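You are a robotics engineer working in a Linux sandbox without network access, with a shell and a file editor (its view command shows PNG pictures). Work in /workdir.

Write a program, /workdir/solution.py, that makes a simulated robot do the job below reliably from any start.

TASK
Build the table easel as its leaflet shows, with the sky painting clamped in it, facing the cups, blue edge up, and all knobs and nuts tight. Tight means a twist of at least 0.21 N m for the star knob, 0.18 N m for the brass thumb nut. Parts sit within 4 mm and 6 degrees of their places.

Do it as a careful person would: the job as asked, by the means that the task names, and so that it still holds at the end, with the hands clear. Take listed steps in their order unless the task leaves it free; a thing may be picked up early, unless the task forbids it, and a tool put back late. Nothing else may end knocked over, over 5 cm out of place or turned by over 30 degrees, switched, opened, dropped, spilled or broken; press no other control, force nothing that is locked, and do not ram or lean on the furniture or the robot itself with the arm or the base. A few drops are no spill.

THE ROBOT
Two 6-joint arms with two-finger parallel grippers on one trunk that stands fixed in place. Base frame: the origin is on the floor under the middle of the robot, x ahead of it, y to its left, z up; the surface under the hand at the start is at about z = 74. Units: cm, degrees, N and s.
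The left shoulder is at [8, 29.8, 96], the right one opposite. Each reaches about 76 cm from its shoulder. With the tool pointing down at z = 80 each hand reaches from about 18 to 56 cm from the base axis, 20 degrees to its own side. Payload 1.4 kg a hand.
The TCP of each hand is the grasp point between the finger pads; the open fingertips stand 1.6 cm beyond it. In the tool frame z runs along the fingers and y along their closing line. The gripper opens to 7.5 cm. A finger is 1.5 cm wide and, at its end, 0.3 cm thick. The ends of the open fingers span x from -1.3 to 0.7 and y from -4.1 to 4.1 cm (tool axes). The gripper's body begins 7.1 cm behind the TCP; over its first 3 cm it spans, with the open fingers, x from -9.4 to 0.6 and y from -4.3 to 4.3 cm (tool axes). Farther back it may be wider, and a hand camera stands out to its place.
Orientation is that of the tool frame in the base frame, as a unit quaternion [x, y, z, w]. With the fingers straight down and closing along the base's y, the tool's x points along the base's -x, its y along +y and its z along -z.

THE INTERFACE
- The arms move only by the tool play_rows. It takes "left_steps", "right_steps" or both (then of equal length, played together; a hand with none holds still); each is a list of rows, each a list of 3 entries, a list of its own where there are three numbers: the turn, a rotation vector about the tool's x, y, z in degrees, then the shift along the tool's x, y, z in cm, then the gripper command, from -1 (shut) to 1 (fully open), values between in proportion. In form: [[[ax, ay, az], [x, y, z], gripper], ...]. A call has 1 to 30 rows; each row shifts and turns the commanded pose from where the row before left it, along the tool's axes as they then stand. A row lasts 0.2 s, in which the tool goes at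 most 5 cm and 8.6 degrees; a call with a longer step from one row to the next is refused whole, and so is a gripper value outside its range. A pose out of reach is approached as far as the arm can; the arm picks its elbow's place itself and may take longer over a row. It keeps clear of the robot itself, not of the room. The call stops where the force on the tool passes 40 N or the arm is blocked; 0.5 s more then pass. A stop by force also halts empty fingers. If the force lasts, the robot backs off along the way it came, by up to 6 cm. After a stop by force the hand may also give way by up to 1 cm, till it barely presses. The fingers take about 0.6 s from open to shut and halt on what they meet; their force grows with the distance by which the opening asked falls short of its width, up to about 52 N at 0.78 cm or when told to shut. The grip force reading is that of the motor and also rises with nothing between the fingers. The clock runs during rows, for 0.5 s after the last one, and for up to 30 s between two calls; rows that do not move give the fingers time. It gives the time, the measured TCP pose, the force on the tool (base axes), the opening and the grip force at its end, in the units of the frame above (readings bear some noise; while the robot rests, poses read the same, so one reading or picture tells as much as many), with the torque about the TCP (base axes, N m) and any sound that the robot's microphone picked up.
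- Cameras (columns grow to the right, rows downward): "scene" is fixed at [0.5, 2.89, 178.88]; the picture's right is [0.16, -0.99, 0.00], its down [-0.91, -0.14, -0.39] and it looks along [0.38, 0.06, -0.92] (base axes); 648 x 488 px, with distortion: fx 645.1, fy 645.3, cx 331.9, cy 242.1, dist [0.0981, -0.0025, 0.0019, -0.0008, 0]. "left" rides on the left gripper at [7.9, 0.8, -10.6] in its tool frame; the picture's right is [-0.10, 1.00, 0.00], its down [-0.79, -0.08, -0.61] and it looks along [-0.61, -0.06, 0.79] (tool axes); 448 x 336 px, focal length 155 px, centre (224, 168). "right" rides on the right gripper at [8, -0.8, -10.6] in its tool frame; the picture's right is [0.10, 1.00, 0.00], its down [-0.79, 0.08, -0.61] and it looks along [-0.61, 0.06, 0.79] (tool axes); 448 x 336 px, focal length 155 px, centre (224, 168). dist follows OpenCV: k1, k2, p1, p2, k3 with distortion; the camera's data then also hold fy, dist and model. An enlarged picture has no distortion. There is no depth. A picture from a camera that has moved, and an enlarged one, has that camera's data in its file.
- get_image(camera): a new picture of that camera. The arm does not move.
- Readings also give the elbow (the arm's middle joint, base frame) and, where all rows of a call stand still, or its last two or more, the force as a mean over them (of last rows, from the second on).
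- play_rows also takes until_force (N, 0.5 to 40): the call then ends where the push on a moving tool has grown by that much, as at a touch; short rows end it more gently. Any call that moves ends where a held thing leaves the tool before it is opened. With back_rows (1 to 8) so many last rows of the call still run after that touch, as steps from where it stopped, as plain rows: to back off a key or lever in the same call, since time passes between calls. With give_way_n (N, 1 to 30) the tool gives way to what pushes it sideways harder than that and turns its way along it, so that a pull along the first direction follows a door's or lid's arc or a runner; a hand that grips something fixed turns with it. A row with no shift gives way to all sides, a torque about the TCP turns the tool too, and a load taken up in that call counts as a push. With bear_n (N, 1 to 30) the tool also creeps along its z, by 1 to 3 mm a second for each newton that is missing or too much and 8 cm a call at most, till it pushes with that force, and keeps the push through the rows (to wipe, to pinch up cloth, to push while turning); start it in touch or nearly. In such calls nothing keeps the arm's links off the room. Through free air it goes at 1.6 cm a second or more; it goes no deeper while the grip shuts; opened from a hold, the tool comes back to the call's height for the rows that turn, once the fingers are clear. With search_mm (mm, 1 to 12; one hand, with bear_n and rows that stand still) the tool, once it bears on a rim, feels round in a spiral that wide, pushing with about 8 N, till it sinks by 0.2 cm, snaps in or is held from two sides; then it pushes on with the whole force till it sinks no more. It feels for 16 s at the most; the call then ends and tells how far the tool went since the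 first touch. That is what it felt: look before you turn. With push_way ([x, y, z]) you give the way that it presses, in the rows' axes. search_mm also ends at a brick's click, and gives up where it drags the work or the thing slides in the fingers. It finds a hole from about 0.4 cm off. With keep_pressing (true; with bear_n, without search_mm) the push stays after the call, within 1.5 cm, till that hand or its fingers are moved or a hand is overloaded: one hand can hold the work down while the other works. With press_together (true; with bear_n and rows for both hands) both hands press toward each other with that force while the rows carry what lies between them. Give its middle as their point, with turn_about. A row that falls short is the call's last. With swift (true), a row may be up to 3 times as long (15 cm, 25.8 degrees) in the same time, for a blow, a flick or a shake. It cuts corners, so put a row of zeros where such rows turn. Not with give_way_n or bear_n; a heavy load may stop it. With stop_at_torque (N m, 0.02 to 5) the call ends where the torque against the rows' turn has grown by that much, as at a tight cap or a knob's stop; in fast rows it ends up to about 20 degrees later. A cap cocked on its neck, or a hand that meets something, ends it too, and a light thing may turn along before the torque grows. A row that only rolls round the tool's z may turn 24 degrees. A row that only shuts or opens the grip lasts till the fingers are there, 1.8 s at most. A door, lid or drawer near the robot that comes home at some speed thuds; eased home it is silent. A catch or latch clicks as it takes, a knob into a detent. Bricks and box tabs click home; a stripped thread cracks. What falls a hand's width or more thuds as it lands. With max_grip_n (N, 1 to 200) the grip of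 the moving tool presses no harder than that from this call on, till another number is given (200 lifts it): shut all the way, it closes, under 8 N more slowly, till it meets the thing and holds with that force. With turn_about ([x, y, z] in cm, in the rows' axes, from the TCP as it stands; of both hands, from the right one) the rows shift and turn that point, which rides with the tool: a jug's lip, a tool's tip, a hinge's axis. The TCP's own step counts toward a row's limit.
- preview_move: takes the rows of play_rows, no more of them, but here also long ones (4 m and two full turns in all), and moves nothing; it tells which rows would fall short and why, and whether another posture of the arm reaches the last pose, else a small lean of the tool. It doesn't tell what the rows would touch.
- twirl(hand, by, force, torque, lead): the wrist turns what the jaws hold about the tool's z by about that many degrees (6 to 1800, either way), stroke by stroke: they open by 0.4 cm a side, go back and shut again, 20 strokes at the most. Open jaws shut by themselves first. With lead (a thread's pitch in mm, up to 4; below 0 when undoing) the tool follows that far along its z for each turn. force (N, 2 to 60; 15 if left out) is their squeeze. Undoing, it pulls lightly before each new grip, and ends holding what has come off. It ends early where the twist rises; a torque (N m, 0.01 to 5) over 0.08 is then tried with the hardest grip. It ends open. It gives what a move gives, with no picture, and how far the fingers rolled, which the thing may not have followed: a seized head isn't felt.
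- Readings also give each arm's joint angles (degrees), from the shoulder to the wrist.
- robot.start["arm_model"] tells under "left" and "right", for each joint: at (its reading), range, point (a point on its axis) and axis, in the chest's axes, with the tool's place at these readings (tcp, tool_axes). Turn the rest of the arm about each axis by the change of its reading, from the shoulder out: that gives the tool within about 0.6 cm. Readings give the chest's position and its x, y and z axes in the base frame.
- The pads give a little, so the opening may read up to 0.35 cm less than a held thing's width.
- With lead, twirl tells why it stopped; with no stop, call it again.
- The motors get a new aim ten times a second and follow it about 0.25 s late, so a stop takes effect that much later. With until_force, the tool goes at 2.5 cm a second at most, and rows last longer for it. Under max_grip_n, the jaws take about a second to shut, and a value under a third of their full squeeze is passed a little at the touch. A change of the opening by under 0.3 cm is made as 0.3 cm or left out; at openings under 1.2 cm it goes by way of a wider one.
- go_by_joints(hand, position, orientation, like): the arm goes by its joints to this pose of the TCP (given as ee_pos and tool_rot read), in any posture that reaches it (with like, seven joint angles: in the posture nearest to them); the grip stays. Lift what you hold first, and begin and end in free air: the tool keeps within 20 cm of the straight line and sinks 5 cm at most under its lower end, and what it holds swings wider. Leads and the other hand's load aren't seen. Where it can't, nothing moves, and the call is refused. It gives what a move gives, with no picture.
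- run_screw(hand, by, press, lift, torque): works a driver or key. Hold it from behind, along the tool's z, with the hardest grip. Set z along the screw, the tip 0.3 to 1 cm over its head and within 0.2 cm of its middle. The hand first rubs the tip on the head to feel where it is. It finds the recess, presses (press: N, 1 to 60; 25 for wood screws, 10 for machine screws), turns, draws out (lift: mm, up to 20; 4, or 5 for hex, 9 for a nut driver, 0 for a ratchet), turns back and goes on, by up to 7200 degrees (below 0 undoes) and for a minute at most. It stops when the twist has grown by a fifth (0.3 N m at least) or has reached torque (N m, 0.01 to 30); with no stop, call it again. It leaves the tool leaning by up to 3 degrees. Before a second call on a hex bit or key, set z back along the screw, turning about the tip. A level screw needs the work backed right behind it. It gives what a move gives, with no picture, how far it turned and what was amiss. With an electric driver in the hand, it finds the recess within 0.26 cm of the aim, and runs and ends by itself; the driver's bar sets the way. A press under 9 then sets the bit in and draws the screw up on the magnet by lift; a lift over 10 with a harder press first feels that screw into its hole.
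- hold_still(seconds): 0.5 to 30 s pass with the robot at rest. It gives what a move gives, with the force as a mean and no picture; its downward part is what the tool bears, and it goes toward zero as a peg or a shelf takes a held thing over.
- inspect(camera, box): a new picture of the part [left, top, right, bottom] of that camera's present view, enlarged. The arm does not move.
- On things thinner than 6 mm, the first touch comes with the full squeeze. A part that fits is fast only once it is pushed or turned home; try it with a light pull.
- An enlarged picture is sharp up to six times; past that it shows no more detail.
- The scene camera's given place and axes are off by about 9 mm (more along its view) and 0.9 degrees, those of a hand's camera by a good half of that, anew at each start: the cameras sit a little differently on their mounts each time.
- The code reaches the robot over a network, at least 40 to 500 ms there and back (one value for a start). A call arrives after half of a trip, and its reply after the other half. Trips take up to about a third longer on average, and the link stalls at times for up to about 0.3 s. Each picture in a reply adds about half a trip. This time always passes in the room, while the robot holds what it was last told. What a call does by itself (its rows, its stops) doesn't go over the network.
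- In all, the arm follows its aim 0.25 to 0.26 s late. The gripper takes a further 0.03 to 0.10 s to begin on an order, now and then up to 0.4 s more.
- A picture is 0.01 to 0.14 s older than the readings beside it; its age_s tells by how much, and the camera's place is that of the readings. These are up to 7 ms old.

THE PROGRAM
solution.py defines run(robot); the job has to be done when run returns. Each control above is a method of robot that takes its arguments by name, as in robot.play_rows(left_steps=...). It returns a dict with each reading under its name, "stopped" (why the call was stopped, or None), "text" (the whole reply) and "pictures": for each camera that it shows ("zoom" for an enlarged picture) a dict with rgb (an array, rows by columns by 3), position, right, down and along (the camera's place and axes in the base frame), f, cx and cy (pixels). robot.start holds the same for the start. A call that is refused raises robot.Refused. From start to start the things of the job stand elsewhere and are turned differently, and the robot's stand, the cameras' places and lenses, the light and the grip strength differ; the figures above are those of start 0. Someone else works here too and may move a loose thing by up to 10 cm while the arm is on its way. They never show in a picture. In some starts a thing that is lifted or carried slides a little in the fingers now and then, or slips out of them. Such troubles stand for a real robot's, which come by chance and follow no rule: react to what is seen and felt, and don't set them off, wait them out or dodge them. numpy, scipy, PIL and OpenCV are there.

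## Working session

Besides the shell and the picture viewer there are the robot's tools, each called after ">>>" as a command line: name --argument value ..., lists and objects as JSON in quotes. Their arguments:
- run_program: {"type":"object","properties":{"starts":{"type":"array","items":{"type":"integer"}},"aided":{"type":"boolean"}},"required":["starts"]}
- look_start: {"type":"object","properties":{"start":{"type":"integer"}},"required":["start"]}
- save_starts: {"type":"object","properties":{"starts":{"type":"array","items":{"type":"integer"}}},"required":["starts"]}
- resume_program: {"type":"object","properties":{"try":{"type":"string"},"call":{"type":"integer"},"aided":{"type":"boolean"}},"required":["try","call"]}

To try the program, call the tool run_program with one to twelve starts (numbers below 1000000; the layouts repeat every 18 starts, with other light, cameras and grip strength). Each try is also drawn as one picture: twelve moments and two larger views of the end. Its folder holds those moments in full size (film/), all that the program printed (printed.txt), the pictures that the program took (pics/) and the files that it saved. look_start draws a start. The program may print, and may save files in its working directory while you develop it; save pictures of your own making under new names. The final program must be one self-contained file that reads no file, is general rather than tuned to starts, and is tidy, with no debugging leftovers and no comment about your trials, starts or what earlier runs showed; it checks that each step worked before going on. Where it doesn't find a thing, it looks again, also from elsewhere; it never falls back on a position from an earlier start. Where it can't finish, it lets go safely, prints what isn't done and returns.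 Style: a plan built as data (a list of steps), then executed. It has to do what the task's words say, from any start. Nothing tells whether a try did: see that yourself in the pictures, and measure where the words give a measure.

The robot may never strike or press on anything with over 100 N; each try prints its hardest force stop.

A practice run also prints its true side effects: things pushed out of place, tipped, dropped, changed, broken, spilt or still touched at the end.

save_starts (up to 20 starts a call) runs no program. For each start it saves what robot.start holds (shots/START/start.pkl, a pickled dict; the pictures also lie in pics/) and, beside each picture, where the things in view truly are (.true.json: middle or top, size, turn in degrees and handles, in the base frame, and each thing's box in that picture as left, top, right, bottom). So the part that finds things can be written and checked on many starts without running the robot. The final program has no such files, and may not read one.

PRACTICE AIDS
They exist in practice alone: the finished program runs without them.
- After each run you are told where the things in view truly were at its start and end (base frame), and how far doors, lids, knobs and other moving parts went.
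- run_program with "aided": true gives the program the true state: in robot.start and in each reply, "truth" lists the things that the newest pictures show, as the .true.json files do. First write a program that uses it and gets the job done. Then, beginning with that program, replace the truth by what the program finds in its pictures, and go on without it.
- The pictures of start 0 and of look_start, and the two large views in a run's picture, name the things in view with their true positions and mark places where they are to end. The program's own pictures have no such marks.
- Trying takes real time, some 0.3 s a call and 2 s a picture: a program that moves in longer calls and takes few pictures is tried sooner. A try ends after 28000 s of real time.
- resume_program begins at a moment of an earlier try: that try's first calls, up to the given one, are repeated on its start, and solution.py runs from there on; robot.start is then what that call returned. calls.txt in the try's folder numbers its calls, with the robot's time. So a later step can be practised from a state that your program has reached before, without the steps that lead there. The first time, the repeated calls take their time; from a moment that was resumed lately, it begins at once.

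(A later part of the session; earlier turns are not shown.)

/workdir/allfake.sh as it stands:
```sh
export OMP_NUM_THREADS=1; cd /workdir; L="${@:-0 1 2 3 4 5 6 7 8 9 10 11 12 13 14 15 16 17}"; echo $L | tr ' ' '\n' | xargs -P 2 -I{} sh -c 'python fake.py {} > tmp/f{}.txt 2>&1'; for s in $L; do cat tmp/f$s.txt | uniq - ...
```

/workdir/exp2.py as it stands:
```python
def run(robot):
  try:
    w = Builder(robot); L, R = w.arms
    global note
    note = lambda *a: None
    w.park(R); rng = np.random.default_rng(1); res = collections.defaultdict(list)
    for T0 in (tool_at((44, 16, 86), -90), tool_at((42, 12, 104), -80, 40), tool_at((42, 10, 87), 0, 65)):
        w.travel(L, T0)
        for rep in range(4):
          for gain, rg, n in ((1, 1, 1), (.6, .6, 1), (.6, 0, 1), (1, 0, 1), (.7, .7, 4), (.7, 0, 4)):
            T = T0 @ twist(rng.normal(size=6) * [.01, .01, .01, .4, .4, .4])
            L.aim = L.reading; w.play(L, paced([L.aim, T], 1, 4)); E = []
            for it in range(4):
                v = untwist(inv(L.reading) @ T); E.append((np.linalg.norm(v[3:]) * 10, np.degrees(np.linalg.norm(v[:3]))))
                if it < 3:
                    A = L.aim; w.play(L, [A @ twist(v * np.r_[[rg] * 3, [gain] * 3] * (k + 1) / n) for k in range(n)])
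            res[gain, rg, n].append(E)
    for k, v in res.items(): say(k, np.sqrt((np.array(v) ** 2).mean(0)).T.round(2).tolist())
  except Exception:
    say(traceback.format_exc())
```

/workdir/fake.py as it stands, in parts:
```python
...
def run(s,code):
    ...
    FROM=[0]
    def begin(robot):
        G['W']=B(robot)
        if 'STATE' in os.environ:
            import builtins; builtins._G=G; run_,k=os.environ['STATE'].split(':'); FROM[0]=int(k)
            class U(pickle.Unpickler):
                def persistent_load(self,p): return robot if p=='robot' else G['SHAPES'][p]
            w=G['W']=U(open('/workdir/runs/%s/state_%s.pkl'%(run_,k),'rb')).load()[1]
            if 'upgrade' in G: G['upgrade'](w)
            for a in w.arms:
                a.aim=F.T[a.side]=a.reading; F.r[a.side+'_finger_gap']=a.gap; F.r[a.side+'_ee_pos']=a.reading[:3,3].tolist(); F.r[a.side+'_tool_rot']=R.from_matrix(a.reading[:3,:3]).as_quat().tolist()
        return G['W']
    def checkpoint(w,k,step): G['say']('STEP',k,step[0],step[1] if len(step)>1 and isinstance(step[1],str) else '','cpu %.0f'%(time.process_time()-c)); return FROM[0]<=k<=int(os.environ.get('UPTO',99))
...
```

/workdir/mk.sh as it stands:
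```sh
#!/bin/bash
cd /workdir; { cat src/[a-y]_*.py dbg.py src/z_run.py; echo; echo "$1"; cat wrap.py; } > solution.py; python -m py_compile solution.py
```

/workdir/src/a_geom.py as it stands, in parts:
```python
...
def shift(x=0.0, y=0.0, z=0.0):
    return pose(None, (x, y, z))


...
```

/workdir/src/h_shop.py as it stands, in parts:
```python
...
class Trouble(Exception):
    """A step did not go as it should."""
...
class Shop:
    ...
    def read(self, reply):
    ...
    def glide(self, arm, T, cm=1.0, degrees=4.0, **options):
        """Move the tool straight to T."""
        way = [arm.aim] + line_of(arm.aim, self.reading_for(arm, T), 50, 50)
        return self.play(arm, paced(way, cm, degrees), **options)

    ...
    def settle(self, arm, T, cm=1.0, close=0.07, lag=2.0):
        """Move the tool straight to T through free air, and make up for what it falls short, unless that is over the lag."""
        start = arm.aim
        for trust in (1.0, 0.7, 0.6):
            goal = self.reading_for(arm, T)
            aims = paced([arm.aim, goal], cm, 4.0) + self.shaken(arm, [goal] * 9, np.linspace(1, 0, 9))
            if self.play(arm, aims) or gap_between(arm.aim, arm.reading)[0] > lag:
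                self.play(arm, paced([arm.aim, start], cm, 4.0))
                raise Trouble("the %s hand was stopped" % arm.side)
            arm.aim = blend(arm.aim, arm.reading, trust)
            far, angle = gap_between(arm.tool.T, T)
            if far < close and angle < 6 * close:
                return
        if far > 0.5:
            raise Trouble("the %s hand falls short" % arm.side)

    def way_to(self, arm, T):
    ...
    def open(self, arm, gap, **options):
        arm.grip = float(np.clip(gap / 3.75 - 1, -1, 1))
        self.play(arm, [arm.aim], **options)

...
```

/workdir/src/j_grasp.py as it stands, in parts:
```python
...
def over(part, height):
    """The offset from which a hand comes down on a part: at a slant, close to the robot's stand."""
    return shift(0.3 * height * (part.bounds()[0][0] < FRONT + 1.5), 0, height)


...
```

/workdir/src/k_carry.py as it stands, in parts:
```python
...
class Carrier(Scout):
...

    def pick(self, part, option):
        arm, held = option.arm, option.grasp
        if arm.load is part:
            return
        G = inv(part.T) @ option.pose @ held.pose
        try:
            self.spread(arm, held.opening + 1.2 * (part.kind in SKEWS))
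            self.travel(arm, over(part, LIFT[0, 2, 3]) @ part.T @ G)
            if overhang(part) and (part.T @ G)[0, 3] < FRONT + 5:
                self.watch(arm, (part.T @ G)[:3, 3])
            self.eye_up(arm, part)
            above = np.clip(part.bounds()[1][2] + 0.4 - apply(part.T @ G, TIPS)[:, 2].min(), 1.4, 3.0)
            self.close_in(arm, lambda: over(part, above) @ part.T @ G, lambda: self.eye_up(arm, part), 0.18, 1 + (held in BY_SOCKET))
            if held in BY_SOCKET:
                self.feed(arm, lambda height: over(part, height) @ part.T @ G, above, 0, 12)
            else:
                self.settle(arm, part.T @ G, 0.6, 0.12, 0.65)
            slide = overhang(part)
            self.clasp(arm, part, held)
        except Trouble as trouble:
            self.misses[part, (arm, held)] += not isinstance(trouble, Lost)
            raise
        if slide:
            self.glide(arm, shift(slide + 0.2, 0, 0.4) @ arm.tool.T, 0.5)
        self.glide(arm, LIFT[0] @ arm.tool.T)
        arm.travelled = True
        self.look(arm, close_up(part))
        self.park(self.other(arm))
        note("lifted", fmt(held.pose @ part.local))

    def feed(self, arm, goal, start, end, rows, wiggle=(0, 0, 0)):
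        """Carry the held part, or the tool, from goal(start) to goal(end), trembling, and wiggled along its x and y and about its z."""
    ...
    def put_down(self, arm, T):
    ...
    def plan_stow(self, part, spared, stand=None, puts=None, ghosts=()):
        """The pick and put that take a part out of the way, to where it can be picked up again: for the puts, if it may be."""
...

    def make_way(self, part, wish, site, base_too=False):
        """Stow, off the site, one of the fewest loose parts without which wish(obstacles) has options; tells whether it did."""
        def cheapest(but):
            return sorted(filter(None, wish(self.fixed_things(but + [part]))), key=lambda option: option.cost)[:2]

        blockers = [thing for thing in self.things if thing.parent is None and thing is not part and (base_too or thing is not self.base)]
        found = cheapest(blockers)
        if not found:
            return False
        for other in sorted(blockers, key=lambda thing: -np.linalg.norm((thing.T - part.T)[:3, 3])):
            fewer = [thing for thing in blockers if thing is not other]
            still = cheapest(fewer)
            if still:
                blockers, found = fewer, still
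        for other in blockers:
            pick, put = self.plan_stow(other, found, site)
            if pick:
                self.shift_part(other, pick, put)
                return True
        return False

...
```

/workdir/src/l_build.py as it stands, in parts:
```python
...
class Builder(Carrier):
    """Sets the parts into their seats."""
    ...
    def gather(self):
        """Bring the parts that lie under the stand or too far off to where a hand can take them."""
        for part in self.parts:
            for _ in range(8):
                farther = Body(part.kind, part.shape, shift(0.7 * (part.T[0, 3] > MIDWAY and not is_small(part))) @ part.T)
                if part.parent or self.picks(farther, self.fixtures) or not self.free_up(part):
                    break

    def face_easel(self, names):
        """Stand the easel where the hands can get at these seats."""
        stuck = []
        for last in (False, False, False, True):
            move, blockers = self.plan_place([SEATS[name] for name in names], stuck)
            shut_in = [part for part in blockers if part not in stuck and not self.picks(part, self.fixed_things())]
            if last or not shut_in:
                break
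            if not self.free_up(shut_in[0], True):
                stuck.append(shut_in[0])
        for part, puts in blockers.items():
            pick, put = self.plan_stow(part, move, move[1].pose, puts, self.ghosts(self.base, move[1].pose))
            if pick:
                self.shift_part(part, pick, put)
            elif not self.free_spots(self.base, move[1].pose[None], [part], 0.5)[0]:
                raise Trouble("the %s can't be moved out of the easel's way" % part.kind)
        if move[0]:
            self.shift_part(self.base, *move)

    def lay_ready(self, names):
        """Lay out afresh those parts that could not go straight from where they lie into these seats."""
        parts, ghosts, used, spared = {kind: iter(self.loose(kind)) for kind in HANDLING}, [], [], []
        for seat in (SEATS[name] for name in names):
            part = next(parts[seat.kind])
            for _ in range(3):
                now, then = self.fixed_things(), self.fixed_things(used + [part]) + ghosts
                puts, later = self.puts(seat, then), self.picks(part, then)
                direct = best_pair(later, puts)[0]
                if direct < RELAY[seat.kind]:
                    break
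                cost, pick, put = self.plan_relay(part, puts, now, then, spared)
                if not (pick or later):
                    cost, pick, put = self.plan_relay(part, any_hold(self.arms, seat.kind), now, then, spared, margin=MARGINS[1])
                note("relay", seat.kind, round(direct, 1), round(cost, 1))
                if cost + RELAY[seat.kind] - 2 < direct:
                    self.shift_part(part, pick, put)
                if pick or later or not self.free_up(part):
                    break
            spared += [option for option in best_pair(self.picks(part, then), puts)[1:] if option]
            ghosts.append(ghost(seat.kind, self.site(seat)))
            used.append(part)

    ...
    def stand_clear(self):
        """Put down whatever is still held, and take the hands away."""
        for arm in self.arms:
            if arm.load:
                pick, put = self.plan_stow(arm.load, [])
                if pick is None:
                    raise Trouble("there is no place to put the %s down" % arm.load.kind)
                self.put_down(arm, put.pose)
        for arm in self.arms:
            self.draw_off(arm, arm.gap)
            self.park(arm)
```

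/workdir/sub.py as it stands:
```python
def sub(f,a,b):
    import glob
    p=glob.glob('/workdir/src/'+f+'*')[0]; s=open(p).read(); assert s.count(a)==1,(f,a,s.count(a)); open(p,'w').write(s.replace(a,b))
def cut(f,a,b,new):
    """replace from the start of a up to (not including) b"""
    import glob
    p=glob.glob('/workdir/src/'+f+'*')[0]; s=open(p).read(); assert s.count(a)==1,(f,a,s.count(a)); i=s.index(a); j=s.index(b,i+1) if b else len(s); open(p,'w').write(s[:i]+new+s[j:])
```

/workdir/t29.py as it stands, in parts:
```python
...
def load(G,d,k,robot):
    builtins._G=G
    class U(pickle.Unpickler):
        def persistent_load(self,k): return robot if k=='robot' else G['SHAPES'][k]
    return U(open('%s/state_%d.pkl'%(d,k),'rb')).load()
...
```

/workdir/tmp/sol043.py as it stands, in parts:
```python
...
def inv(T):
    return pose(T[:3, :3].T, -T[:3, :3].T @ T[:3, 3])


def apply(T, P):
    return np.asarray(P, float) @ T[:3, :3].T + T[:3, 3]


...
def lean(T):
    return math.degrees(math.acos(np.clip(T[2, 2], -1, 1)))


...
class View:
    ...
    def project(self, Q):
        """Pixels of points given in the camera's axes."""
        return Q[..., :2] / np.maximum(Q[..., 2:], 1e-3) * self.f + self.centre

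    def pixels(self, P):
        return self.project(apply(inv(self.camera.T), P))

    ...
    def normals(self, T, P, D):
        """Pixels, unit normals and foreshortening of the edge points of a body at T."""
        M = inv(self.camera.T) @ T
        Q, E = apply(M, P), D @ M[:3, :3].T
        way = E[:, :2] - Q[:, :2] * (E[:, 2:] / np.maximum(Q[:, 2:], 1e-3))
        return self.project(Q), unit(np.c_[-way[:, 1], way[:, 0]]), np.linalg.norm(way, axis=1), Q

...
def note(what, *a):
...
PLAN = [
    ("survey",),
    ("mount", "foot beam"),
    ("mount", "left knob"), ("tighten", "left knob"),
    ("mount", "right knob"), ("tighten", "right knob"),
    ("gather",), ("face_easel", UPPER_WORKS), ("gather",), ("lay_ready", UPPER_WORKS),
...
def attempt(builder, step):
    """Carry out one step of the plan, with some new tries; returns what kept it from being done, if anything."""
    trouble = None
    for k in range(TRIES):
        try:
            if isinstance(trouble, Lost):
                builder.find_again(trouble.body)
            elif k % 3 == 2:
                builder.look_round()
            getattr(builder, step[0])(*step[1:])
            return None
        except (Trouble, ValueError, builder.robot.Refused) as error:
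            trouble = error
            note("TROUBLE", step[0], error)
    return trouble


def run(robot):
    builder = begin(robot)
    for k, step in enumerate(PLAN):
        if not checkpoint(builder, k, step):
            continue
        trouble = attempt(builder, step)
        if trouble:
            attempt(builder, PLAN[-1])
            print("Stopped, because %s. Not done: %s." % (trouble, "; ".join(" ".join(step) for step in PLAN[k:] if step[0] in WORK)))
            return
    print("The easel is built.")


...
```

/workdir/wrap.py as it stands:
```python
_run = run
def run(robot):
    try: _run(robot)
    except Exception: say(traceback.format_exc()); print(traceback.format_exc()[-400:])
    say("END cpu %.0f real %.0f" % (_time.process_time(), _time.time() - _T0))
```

```bash
cd /workdir; python - <<'E'
from sub import *
sub('h_','''        for trust in (1.0, 0.7, 0.6):
''','''        for k, trust in enumerate((1.0, 0.7, 0.6, 0.5, 0.5, 0.5)):
''')
sub('h_','''            if far < close and angle < 6 * close:
                return
        if far > 0.5:
            raise Trouble("the %s hand falls short" % arm.side)
''','''            if far < close and angle < 6 * close or k >= 2 and far < 0.5:
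                return
        raise Trouble("the %s hand falls short" % arm.side)
''')
sub('k_','''                self.feed(arm, lambda height: over(part, height) @ part.T @ G, above, 0, 12)
''','''                self.dip(arm, part, G, above)
''')
sub('k_','''    def pick(self, part, option):
''','''    def dip(self, arm, part, G, above):
        """Lower the tool to G on a part, one fingertip into a socket; if that lands on the rim, try beside."""
        for aside in (0, 0.2, -0.2, 0.35, -0.35):
            T = part.T @ shift(y=aside) @ G
            self.settle(arm, over(part, above) @ T, close=0.18) if aside else None
            self.feed(arm, lambda height: over(part, height) @ T, above, 0, 12)
            if self.reply[arm.side + "_wrist_force"][2] < 14:
                return
            self.glide(arm, over(part, above) @ T)
        raise Trouble("the finger does not find the %s's socket" % part.kind)

    def pick(self, part, option):
''')
sub('k_','''            self.settle(arm, over(part, above) @ T, close=0.18) if aside else None
''','''            if aside:
                self.settle(arm, over(part, above) @ T, close=0.18)
''')
sub('k_','''    def make_way(self, part, wish, site, base_too=False):
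''','''    def empty_hands(self, but=None):
        """Put down what is still held from a try that was broken off, unless it is of this kind."""
        for arm in self.arms:
            if arm.load and arm.load.kind != but:
                pick, put = self.plan_stow(arm.load, [])
                if pick is None:
                    raise Trouble("there is no place to put the %s down" % arm.load.kind)
                self.put_down(arm, put.pose)

    def make_way(self, part, wish, site, base_too=False):
''')
sub('l_','''        """Put down whatever is still held, and take the hands away."""
        for arm in self.arms:
            if arm.load:
                pick, put = self.plan_stow(arm.load, [])
                if pick is None:
                    raise Trouble("there is no place to put the %s down" % arm.load.kind)
                self.put_down(arm, put.pose)
''','''        """Put down whatever is still held, and take the hands away."""
        self.empty_hands()
''')
sub('l_','''        for part in self.parts:
            for _ in range(8):
''','''        self.empty_hands()
        for part in self.parts:
            for _ in range(8):
''')
sub('l_','''        stuck = []
''','''        self.empty_hands()
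        stuck = []
''')
sub('l_','''        parts, ghosts, used, spared = {kind''','''        self.empty_hands()
        parts, ghosts, used, spared = {kind''')
sub('l_','''        for _ in range(8):
            parts = [arm.load''','''        self.empty_hands(seat.kind)
        for _ in range(8):
            parts = [arm.load''')
sub('z_','''        except (Trouble, ValueError, builder.robot.Refused) as error:
''','''        except Exception as error:
''')
sub('z_','''note("TROUBLE", step[0], error)''','''note("TROUBLE", step[0], error, "" if isinstance(error, Trouble) else "BUG " + traceback.format_exc())''')
E
cat src/i_scout.py; sed -n 1,30p src/a_geom.py; grep -n "note(" src/*.py | cut -c1-60 | wc -l; grep -n "except" fake.py replay.py t29.py t36.py; grep -n "class End" *.py
```

```text
# ---------------------------------------------------------------- taking stock of the table

TILES = [box_corners((x, y, TABLE), (x + 32, y + 35, TABLE + 4)) for x in (13, 45) for y in (-45, -10, 25)]
TOURS = ((((31, 45, 96), 0, -10), ((33, 30, 95), -75, 5), ((42, 22, 97), -10, 15), ((31, 3, 95), 60, -10), ((38, 2, 96), -40, 10)),
         (((32, 38, 98), 60, 0), ((45, 38, 100), -30, 20), ((31, 16, 97), -80, -10), ((46, 8, 100), -15, 20), ((30, 20, 96), 0, -12)))
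WATCHES = np.array([tool_at((0, 0, 0), yaw, pitch) for yaw in range(-150, 151, 15) for pitch in (-25, -10, 5, 20)])
GAZES = unit([(0, -0.55, 1), (-0.6, -0.4, 1), (0.6, -0.4, 1)])
KIT = ("base", "beam", "ledge", "clamp", "upright", "upright", "rail", "painting", "cup", "cup", "knob", "knob", "nut", "nut", "peg", "peg")
SURE, LIKELY = 0.8, 0.62


class Scout(Shop):
    """Finds the parts, and finds them again when they have been moved."""

    def __init__(self, robot):
        super().__init__(robot)
        self.parts = [Body(kind, SHAPES[kind], np.eye(4)) for kind in KIT]
        self.holder = Body("holder", HOLDER, np.eye(4), self.parts[KIT.index("painting")])
        self.base, self.clutter, self.unmoved, self.searches = self.parts[0], None, set(), collections.Counter()

    def park(self, arm, first=True):
        """Take an arm out of the way; the other one goes before it if it has to."""
        home = forward(arm.side, (90 * SIDE[arm.side], 0, 82, 75, 0, 0))
        if gap_between(arm.reading, home)[0] > 8:
            way = self.way_to(arm, home)
            if way is None and first:
                self.park(self.other(arm), False)
            self.travel(arm, home, way)

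    def watch(self, arm, point):
        """Post the other hand where its camera sees the point from another side than this arm's does, if it can."""
        other, eye = self.other(arm), arm.camera.T[:3, 3]
        rays = WATCHES[:, :3, :3] @ other.camera.local[:3, :3] @ GAZES.T
        posts = [(abs(ray @ unit(point - eye)) + far / 50, shift(*(point - far * ray - T[:3, :3] @ other.camera.local[:3, 3])) @ T)
                 for T, some in zip(WATCHES, rays) for ray in some.T for far in (20, 25, 31, 38)]
        costs = np.array([cost for cost, _ in posts]) + strain(other, np.array([[T] for _, T in posts])) / 25
        round_about = point + 1.4 * np.array([X, Y, -X, -Y, Z]) + 0.3 * Z
        screens = [body for body in self.obstacles(other, [arm.load]) if isinstance(body.shape, Shape)]
        for k in np.argsort(costs)[:min(400, np.isfinite(costs).sum())]:
            T, q = posts[k][1], other.joints_for(posts[k][1], 1)
            eye = (T @ other.camera.local)[:3, 3]
            if slack(q) > 3 and other.room([q], other.gap, self.obstacles(other), floor=TABLE + 1) > 2.7 and sum(np.any(
                    [body.shape.hides(apply(inv(body.T), eye), apply(inv(body.T), round_about), 0.05) for body in screens], 0)) < 2:
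                note("watch", round(costs[k], 2), fmt(T), eye - point)
                self.travel(other, T)
                self.look(other)
                other.watching = True
                return

    def search(self, parts, sights, least, doubt):
        """Search the sights for those of the parts that are not known, and tell whether any was found."""
        known, failed = len(self.things), set()
        for part in parts:
            if part not in self.things and part.kind not in failed:
                merit = find(part, [], sights, self.things, self.rng)
                note("find", part.kind, round(float(merit), 2), fmt(part.T))
                if merit < least:
                    failed.add(part.kind)
                else:
                    self.things.append(part)
                    self.doubt.reset(part, doubt)
        return len(self.things) > known

    def keep(self, views, marks=(), screens=()):
        self.study(views, self.things + list(marks))
        return [Sight(view, [body for body in self.screens() if body.kind in ("robot", "lens") or body in screens]) for view in views]

    def tour(self, stations):
        """Pictures of the table from the scene camera and from above; yields those of each place."""
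        for arm in self.arms:
            self.park(arm)
        yield [self.shoot(None, tile) for tile in TILES]
        for arm in self.arms:
            k = SIDE[arm.side]
            for (x, y, z), yaw, pitch in stations if arm.load is None else ():
                T = tool_at((x, k * y, z), k * yaw, pitch)
                q = arm.joints_for(T)
                if slack(q) > 1 and arm.room([q], arm.gap, self.obstacles(arm)) > 2.2:
                    self.travel(arm, T)
                    yield [self.shoot(arm)]
            self.park(arm)

    def review(self, album):
        """Go through the pictures again, to learn the robot's errors afresh from all that is known by now."""
        now, sights = self.reply, []
        self.distrust()
        for thing in self.things:
            self.doubt.reset(thing, LYING * (1, 0.3, 0.3))
        self.doubt.widen_together({thing: play(0, (2, 2, 0)) for thing in self.things})
        for arm in self.arms:
            self.study([view for _, views in album for view in views if view.camera is arm.camera], arm.fingers)
        for reply, views in album:
            self.read(reply)
            self.study(views, self.things)
        for reply, views in album:
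            self.read(reply)
            sights += self.keep(views, self.fixtures[:1])
        self.read(now)
        return sights

    def survey(self):
        """Find all the parts, and map what else is on the table."""
        album = []
        for stations in TOURS:
            for views in self.tour(stations):
                album.append((self.reply, views))
                if self.search(self.parts[:8], self.keep(views), 0.92, LYING * (3, 2, 2)):
                    self.study(views, self.things)
            sights, self.things = self.review(album), []
            for least in (SURE, LIKELY):
                if self.search(self.parts, sights, least, LYING):
                    sights = self.review(album)
            if len(self.things) == len(self.parts):
                self.clutter = Clutter(sights, self.things)
                self.fixtures[1:] = [Body("clutter", self.clutter, np.eye(4)), self.holder]
                return
        raise Trouble("not found: " + ", ".join(part.kind for part in self.parts if part not in self.things))

    def look_round(self):
        """Look over the table afresh."""
        for thing in self.things:
            if thing.parent is None:
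                self.doubt.widen(thing, LYING * (1.5, 0.5, 0.5))
        for views in self.tour(TOURS[0]):
            self.study(views, self.things)

    def find_again(self, body):
        """Look for a thing that has been moved, from more and more places; from still more, if it was sought before."""
        riders = [thing for thing in self.things if body in thing.chain()[1:]]
        others = [thing for thing in self.things if body not in thing.chain() and thing.chain()[-1].kind != "tool"]
        tall = [thing for thing in others if thing.bounds()[1][2] > TABLE + 6.5]
        was, sights = body.local, self.keep([self.shoot(arm) for arm in self.arms], screens=tall)
        self.searches[body] += 1
        for stations, least in zip(TOURS, (SURE, LIKELY)):
            for views in self.tour(stations):
                sights += self.keep(views, screens=tall)
                if len(sights) < min(3 + 3 * self.searches[body], 14):
                    continue
                merit = find(body, riders, sights, others, self.rng, was)
                note("again", body.kind, round(float(merit), 2), fmt(body.T), fmt(was))
                if merit > least:
                    if gap_between(was, body.local)[0] < 0.6:
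                        self.unmoved.add(body)
                    return self.doubt.reset(body, LYING * (1.5, 0.5, 0.5))
                body.local = was
        raise Trouble("the %s is nowhere to be seen" % body.kind)
import collections
import itertools
import math

import cv2
import numpy as np
from scipy.ndimage import binary_opening, distance_transform_edt, map_coordinates
from scipy.spatial import ConvexHull
from scipy.spatial.transform import Rotation

TABLE = 74.0
X, Y, Z = np.eye(3)


# ---------------------------------------------------------------- poses (4 x 4, cm)

def unit(v):
    v = np.asarray(v, float)
    return v / (np.linalg.norm(v, axis=-1, keepdims=True) + 1e-12)


def pose(R=None, p=(0, 0, 0)):
    T = np.eye(4)
    if R is not None:
        T[:3, :3] = R
    T[:3, 3] = p
    return T


def shift(x=0.0, y=0.0, z=0.0):
25
replay.py:12:        except EOFError: raise End()
replay.py:27:    except End: pass
t29.py:29:    except End: pass
replay.py:3:class End(BaseException): pass
```

```bash
cd /workdir; cat > head.txt <<'E'
"""Builds the table easel: finds the parts in the cameras' pictures, and fits them one by one in the leaflet's order.

Each part has a model of its shape, which is fitted to the edges in the pictures together with the errors of the arms and
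cameras. Grasps, ways and places to put things down are planned on these models. The steps of the job are listed in PLAN.
Lengths are in cm and angles in degrees.
"""
E
cat > fin.py <<'E'
import ast, glob, sys, re
src = open('head.txt').read() + ''.join(open(f).read() for f in sorted(glob.glob('src/[a-z]_*.py')))
tree = ast.parse(src); lines = src.split('\n'); drop = set()
for n in ast.walk(tree):
    if isinstance(n, ast.Expr) and isinstance(n.value, ast.Call) and getattr(n.value.func, 'id', '') == 'note':
        drop |= set(range(n.lineno - 1, n.end_lineno))
src = '\n'.join(l for i, l in enumerate(lines) if i not in drop)
old = '''        if not checkpoint(builder, k, step):
            continue
'''
assert old in src; src = src.replace(old, '').replace('begin(robot)', 'Builder(robot)')
tree = ast.parse(src)
# undefined or unused names
import builtins
defined = set(dir(builtins)); 
for n in ast.walk(tree):
    if isinstance(n, (ast.FunctionDef, ast.ClassDef)): defined.add(n.name)
    if isinstance(n, ast.Name) and isinstance(n.ctx, ast.Store): defined.add(n.id)
    if isinstance(n, ast.arg): defined.add(n.arg)
    if isinstance(n, ast.ExceptHandler) and n.name: defined.add(n.name)
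    if isinstance(n, (ast.Import, ast.ImportFrom)): defined |= {a.asname or a.name for a in n.names}
loads = [n.id for n in ast.walk(tree) if isinstance(n, ast.Name) and isinstance(n.ctx, ast.Load)]
attrs = {n.attr for n in ast.walk(tree) if isinstance(n, ast.Attribute) and isinstance(n.ctx, ast.Load)}
print('undefined', set(loads) - defined)
for n in tree.body:
    names = [n.name] if isinstance(n, (ast.FunctionDef, ast.ClassDef)) else [a.asname or a.name for a in n.names] if isinstance(n, (ast.Import, ast.ImportFrom)) else [x.id for x in ast.walk(n) if isinstance(x, ast.Name) and isinstance(x.ctx, ast.Store)] if isinstance(n, ast.Assign) else []
    for name in names:
        if name not in loads and name not in ('run', '_'): print('unused global', name)
for c in [n for n in tree.body if isinstance(n, ast.ClassDef)]:
    for f in c.body:
        if isinstance(f, ast.FunctionDef) and f.name not in attrs and not f.name.startswith('__') and '"%s"' % f.name not in src: print('unused method', c.name, f.name)
for n in ast.walk(tree):
    if isinstance(n, ast.Attribute) and isinstance(n.ctx, ast.Store) and n.attr not in attrs: print('unused attr', n.attr)
for f in ast.walk(tree):
    if isinstance(f, ast.FunctionDef):
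        st = {x.id for x in ast.walk(f) if isinstance(x, ast.Name) and isinstance(x.ctx, ast.Store)} | {a.arg for a in f.args.args}
        ld = {x.id for x in ast.walk(f) if isinstance(x, ast.Name) and isinstance(x.ctx, ast.Load)}
        if st - ld - {'_', 'self'}: print('unused local', f.name, st - ld - {'_', 'self'})
print('lines', src.count('\n'), 'longest', max(map(len, src.split('\n'))))
open(sys.argv[1] if len(sys.argv) > 1 else 'tmp/final.py', 'w').write(src)
E
python fin.py; ./mk.sh; K='TROUBLE|BUG' ./allfake.sh 3 11
```

```text
undefined set()
unused global lean
unused method View pixels
unused local visible {'N'}
lines 2523 longest 150
The easel is built.
== 3 101s sim 1744 pics 417 calls 627

The easel is built.
== 11 132s sim 1697 pics 407 calls 598
1615 #578 TROUBLE mount there is no free way for the right arm 
```

```bash
cd /workdir; grep -n "def lean" -A6 src/*.py; grep -n "def pixels" -B2 -A8 src/*.py; grep -n "def visible" -A22 src/d_view.py; grep -n "pixels\|lean(" dbg.py fake.py top.py dev.py replay.py| head; cat src/f_plan.py
```

```text
src/a_geom.py:78:def lean(T):
src/a_geom.py-79-    return math.degrees(math.acos(np.clip(T[2, 2], -1, 1)))
src/a_geom.py-80-
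src/a_geom.py-81-
src/a_geom.py-82-def wrap(degrees, period=360.0):
src/a_geom.py-83-    return (degrees + period / 2) % period - period / 2
src/a_geom.py-84-
src/d_view.py-29-        return Q[..., :2] / np.maximum(Q[..., 2:], 1e-3) * self.f + self.centre
src/d_view.py-30-
src/d_view.py:31:    def pixels(self, P):
src/d_view.py-32-        return self.project(apply(inv(self.camera.T), P))
src/d_view.py-33-
src/d_view.py-34-    def inside(self, U, border=3):
src/d_view.py-35-        return np.all((U >= border) & (U <= self.size - 1 - border), axis=-1)
src/d_view.py-36-
src/d_view.py-37-    def rays(self, U):
src/d_view.py-38-        return np.concatenate([(U - self.centre) / self.f, np.ones(U.shape[:-1] + (1,))], -1) @ self.camera.T[:3, :3].T
src/d_view.py-39-
69:    def visible(self, body, screens, spacing=3.0):
70-        """The body's edge points that this picture can show, thinned out to a few pixels apart."""
71-        T = body.T
72-        P, D = body.shape.outline(apply(inv(T), self.camera.T[:3, 3]))
73-        U, N, length, Q = self.normals(T, P, D)
74-        keep = np.flatnonzero(self.inside(U) & (Q[:, 2] > 2) & (length > 0.2))
75-        if len(keep):
76-            stride = np.cumsum(Shape.STEP * length[keep] * self.f[0] / Q[keep, 2] / spacing).astype(int)
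77-            keep = keep[np.r_[True, np.diff(stride) > 0]]
78-            keep = keep[~self.hidden(apply(T, P[keep]), [body] + [s for s in screens + self.robot if s is not body], body)]
79-        return P[keep], D[keep]
80-
81-    def response(self, U, N):
82-        """How strongly the colour changes across the normals N (and not along them), in units of the grain."""
83-        at = U.astype(np.float32)
84-        gx, gy = (cv2.remap(g, at[..., 0], at[..., 1], cv2.INTER_LINEAR) for g in (self.gx, self.gy))
85-        nx, ny = N[:, None, 0, None], N[:, None, 1, None]
86-        across = np.linalg.norm(gx * nx + gy * ny, axis=2)
87-        return np.maximum(across - 0.7 * np.linalg.norm(gy * nx - gx * ny, axis=2), 0) / self.grain
88-
89-    def edginess(self, U, N, blur):
90-        """How much of an edge across N there is within about blur pixels of U: up to 1, and near 0 in clutter."""
91-        blur = min((1.2, 2.0, 3.0, 4.5, 6.5), key=lambda level: abs(level - blur))


# ---------------------------------------------------------------- finding a way for an arm

JOINT_PACE = np.array([1.0, 1.0, 0.8, 0.5, 0.45, 0.3])


def between(a, b, step=3.0):
    n = max(1, math.ceil(np.abs((b - a) * JOINT_PACE).max() / step))
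    return [a + (b - a) * (k + 1) / n for k in range(n)]


def line_of(A, B, cm=1.5, degrees=5.0):
    """Poses on the straight way from A to B, without A."""
    far, angle = gap_between(A, B)
    n = max(1, math.ceil(far / cm), math.ceil(angle / degrees))
    return [blend(A, B, (k + 1) / n) for k in range(n)]


def find_way(arm, goal, obstacles, rng, margin):
    """Postures that lead from the present one to the goal and keep the margin, or as much of it as the ends do."""
    start, gap = arm.q, max(arm.gap, 3.75 * (1 + arm.grip) if arm.load is None else 0)
    load = np.zeros((0, 3)) if arm.load is None else apply(arm.load.local, arm.load.shape.cloud(1.0))
    ends = [(q, arm.room([q], gap, obstacles, load) - 0.25) for q in (start, goal)]

    def free(a, b):
        qs = np.array(between(a, b, 1.0))
        grown = [room + (margin - 0.4) / 10 * np.maximum(0, np.abs((qs - end) * JOINT_PACE).max(1) - 2) for end, room in ends]
        needs = np.minimum(margin, np.min(grown, 0)).round(1)
        tested = (needs < 1.1) | (np.arange(len(qs))[::-1] % 3 == 0)
        for need in np.unique(needs[tested])[::-1]:
            some = qs[tested & (needs == need)]
            if any(arm.room(some[k::3], gap, obstacles, load) < need for k in range(min(3, len(some)))):
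                return False
        return True

    def shortened(way):
        short = [way[0]]
        while len(way) > 1:
            k = next((k for k in range(len(way) - 1, 1, -1) if free(way[0], way[k])), 1)
            way = way[k:]
            short.append(way[0])
        return short

    def eased(q):
        """Postures that raise the hand or draw it back, and from which the way to q is free."""
        T = forward(arm.side, q)
        plain = [shift(z=h) @ T for h in (4, 9, 16)] + [shift(z=h) @ T @ shift(z=-6) for h in (0, 6)]
        for ways in (plain, [shift(*rng.uniform((-6, -6, 0), (6, 6, 12))) @ T for _ in range(25)]):
            found = [p for p in inverse(arm.side, np.array(ways)) if slack(p) > 2 and free(q, p)]
            if found:
                break
        return found[:5]

    if free(start, goal):
        return [start, goal]
    trees = [[[q]] + [[q, p] for p in eased(q)] for q in (start, goal)]
    pairs = sorted(itertools.product(*trees), key=lambda pair: pair[0][-1][1] + pair[0][-1][2] + pair[1][-1][1] + pair[1][-1][2])
    for a, b in pairs[:6]:
        if free(a[-1], b[-1]):
            return shortened(a + b[::-1])
    for trial in range(300):
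        wide = min(1.0, 0.3 + trial / 100)
        q = start + (goal - start) * rng.random() + rng.normal(size=6) * wide * (35, 30, 30, 35, 35, 40) - (0, 12, 12, 0, 0, 0)
        q = np.clip(q, LIMITS[:, 0] + 4, LIMITS[:, 1] - 4)
        if slack(q) < 3 or arm.room([q], gap, obstacles, load) < margin:
            continue
        joined = []
        for tree in trees:
            near = sorted(tree, key=lambda way: np.linalg.norm((way[-1] - q) * JOINT_PACE))[:2]
            way = next((way + [q] for way in near if free(way[-1], q)), None)
            if way:
                tree.append(way)
                joined.append(way)
        if len(joined) == 2:
            return shortened(joined[0] + joined[1][-2::-1])
    return None
```

```bash
cd /workdir; python - <<'E'
from sub import *
sub('a_','''def lean(T):
    return math.degrees(math.acos(np.clip(T[2, 2], -1, 1)))


''','')
sub('d_','''    def pixels(self, P):
        return self.project(apply(inv(self.camera.T), P))

''','')
sub('d_','U, N, length, Q = self.normals(T, P, D)\n        keep','U, _, length, Q = self.normals(T, P, D)\n        keep')
E
grep -n "\.pixels(\|[^_a-z]lean(" dbg.py fake.py top.py dev.py replay.py t29.py t36.py | head -3; python fin.py; ./mk.sh; cp -r src bak/src_2005
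```

```text
undefined set()
lines 2516 longest 150
```

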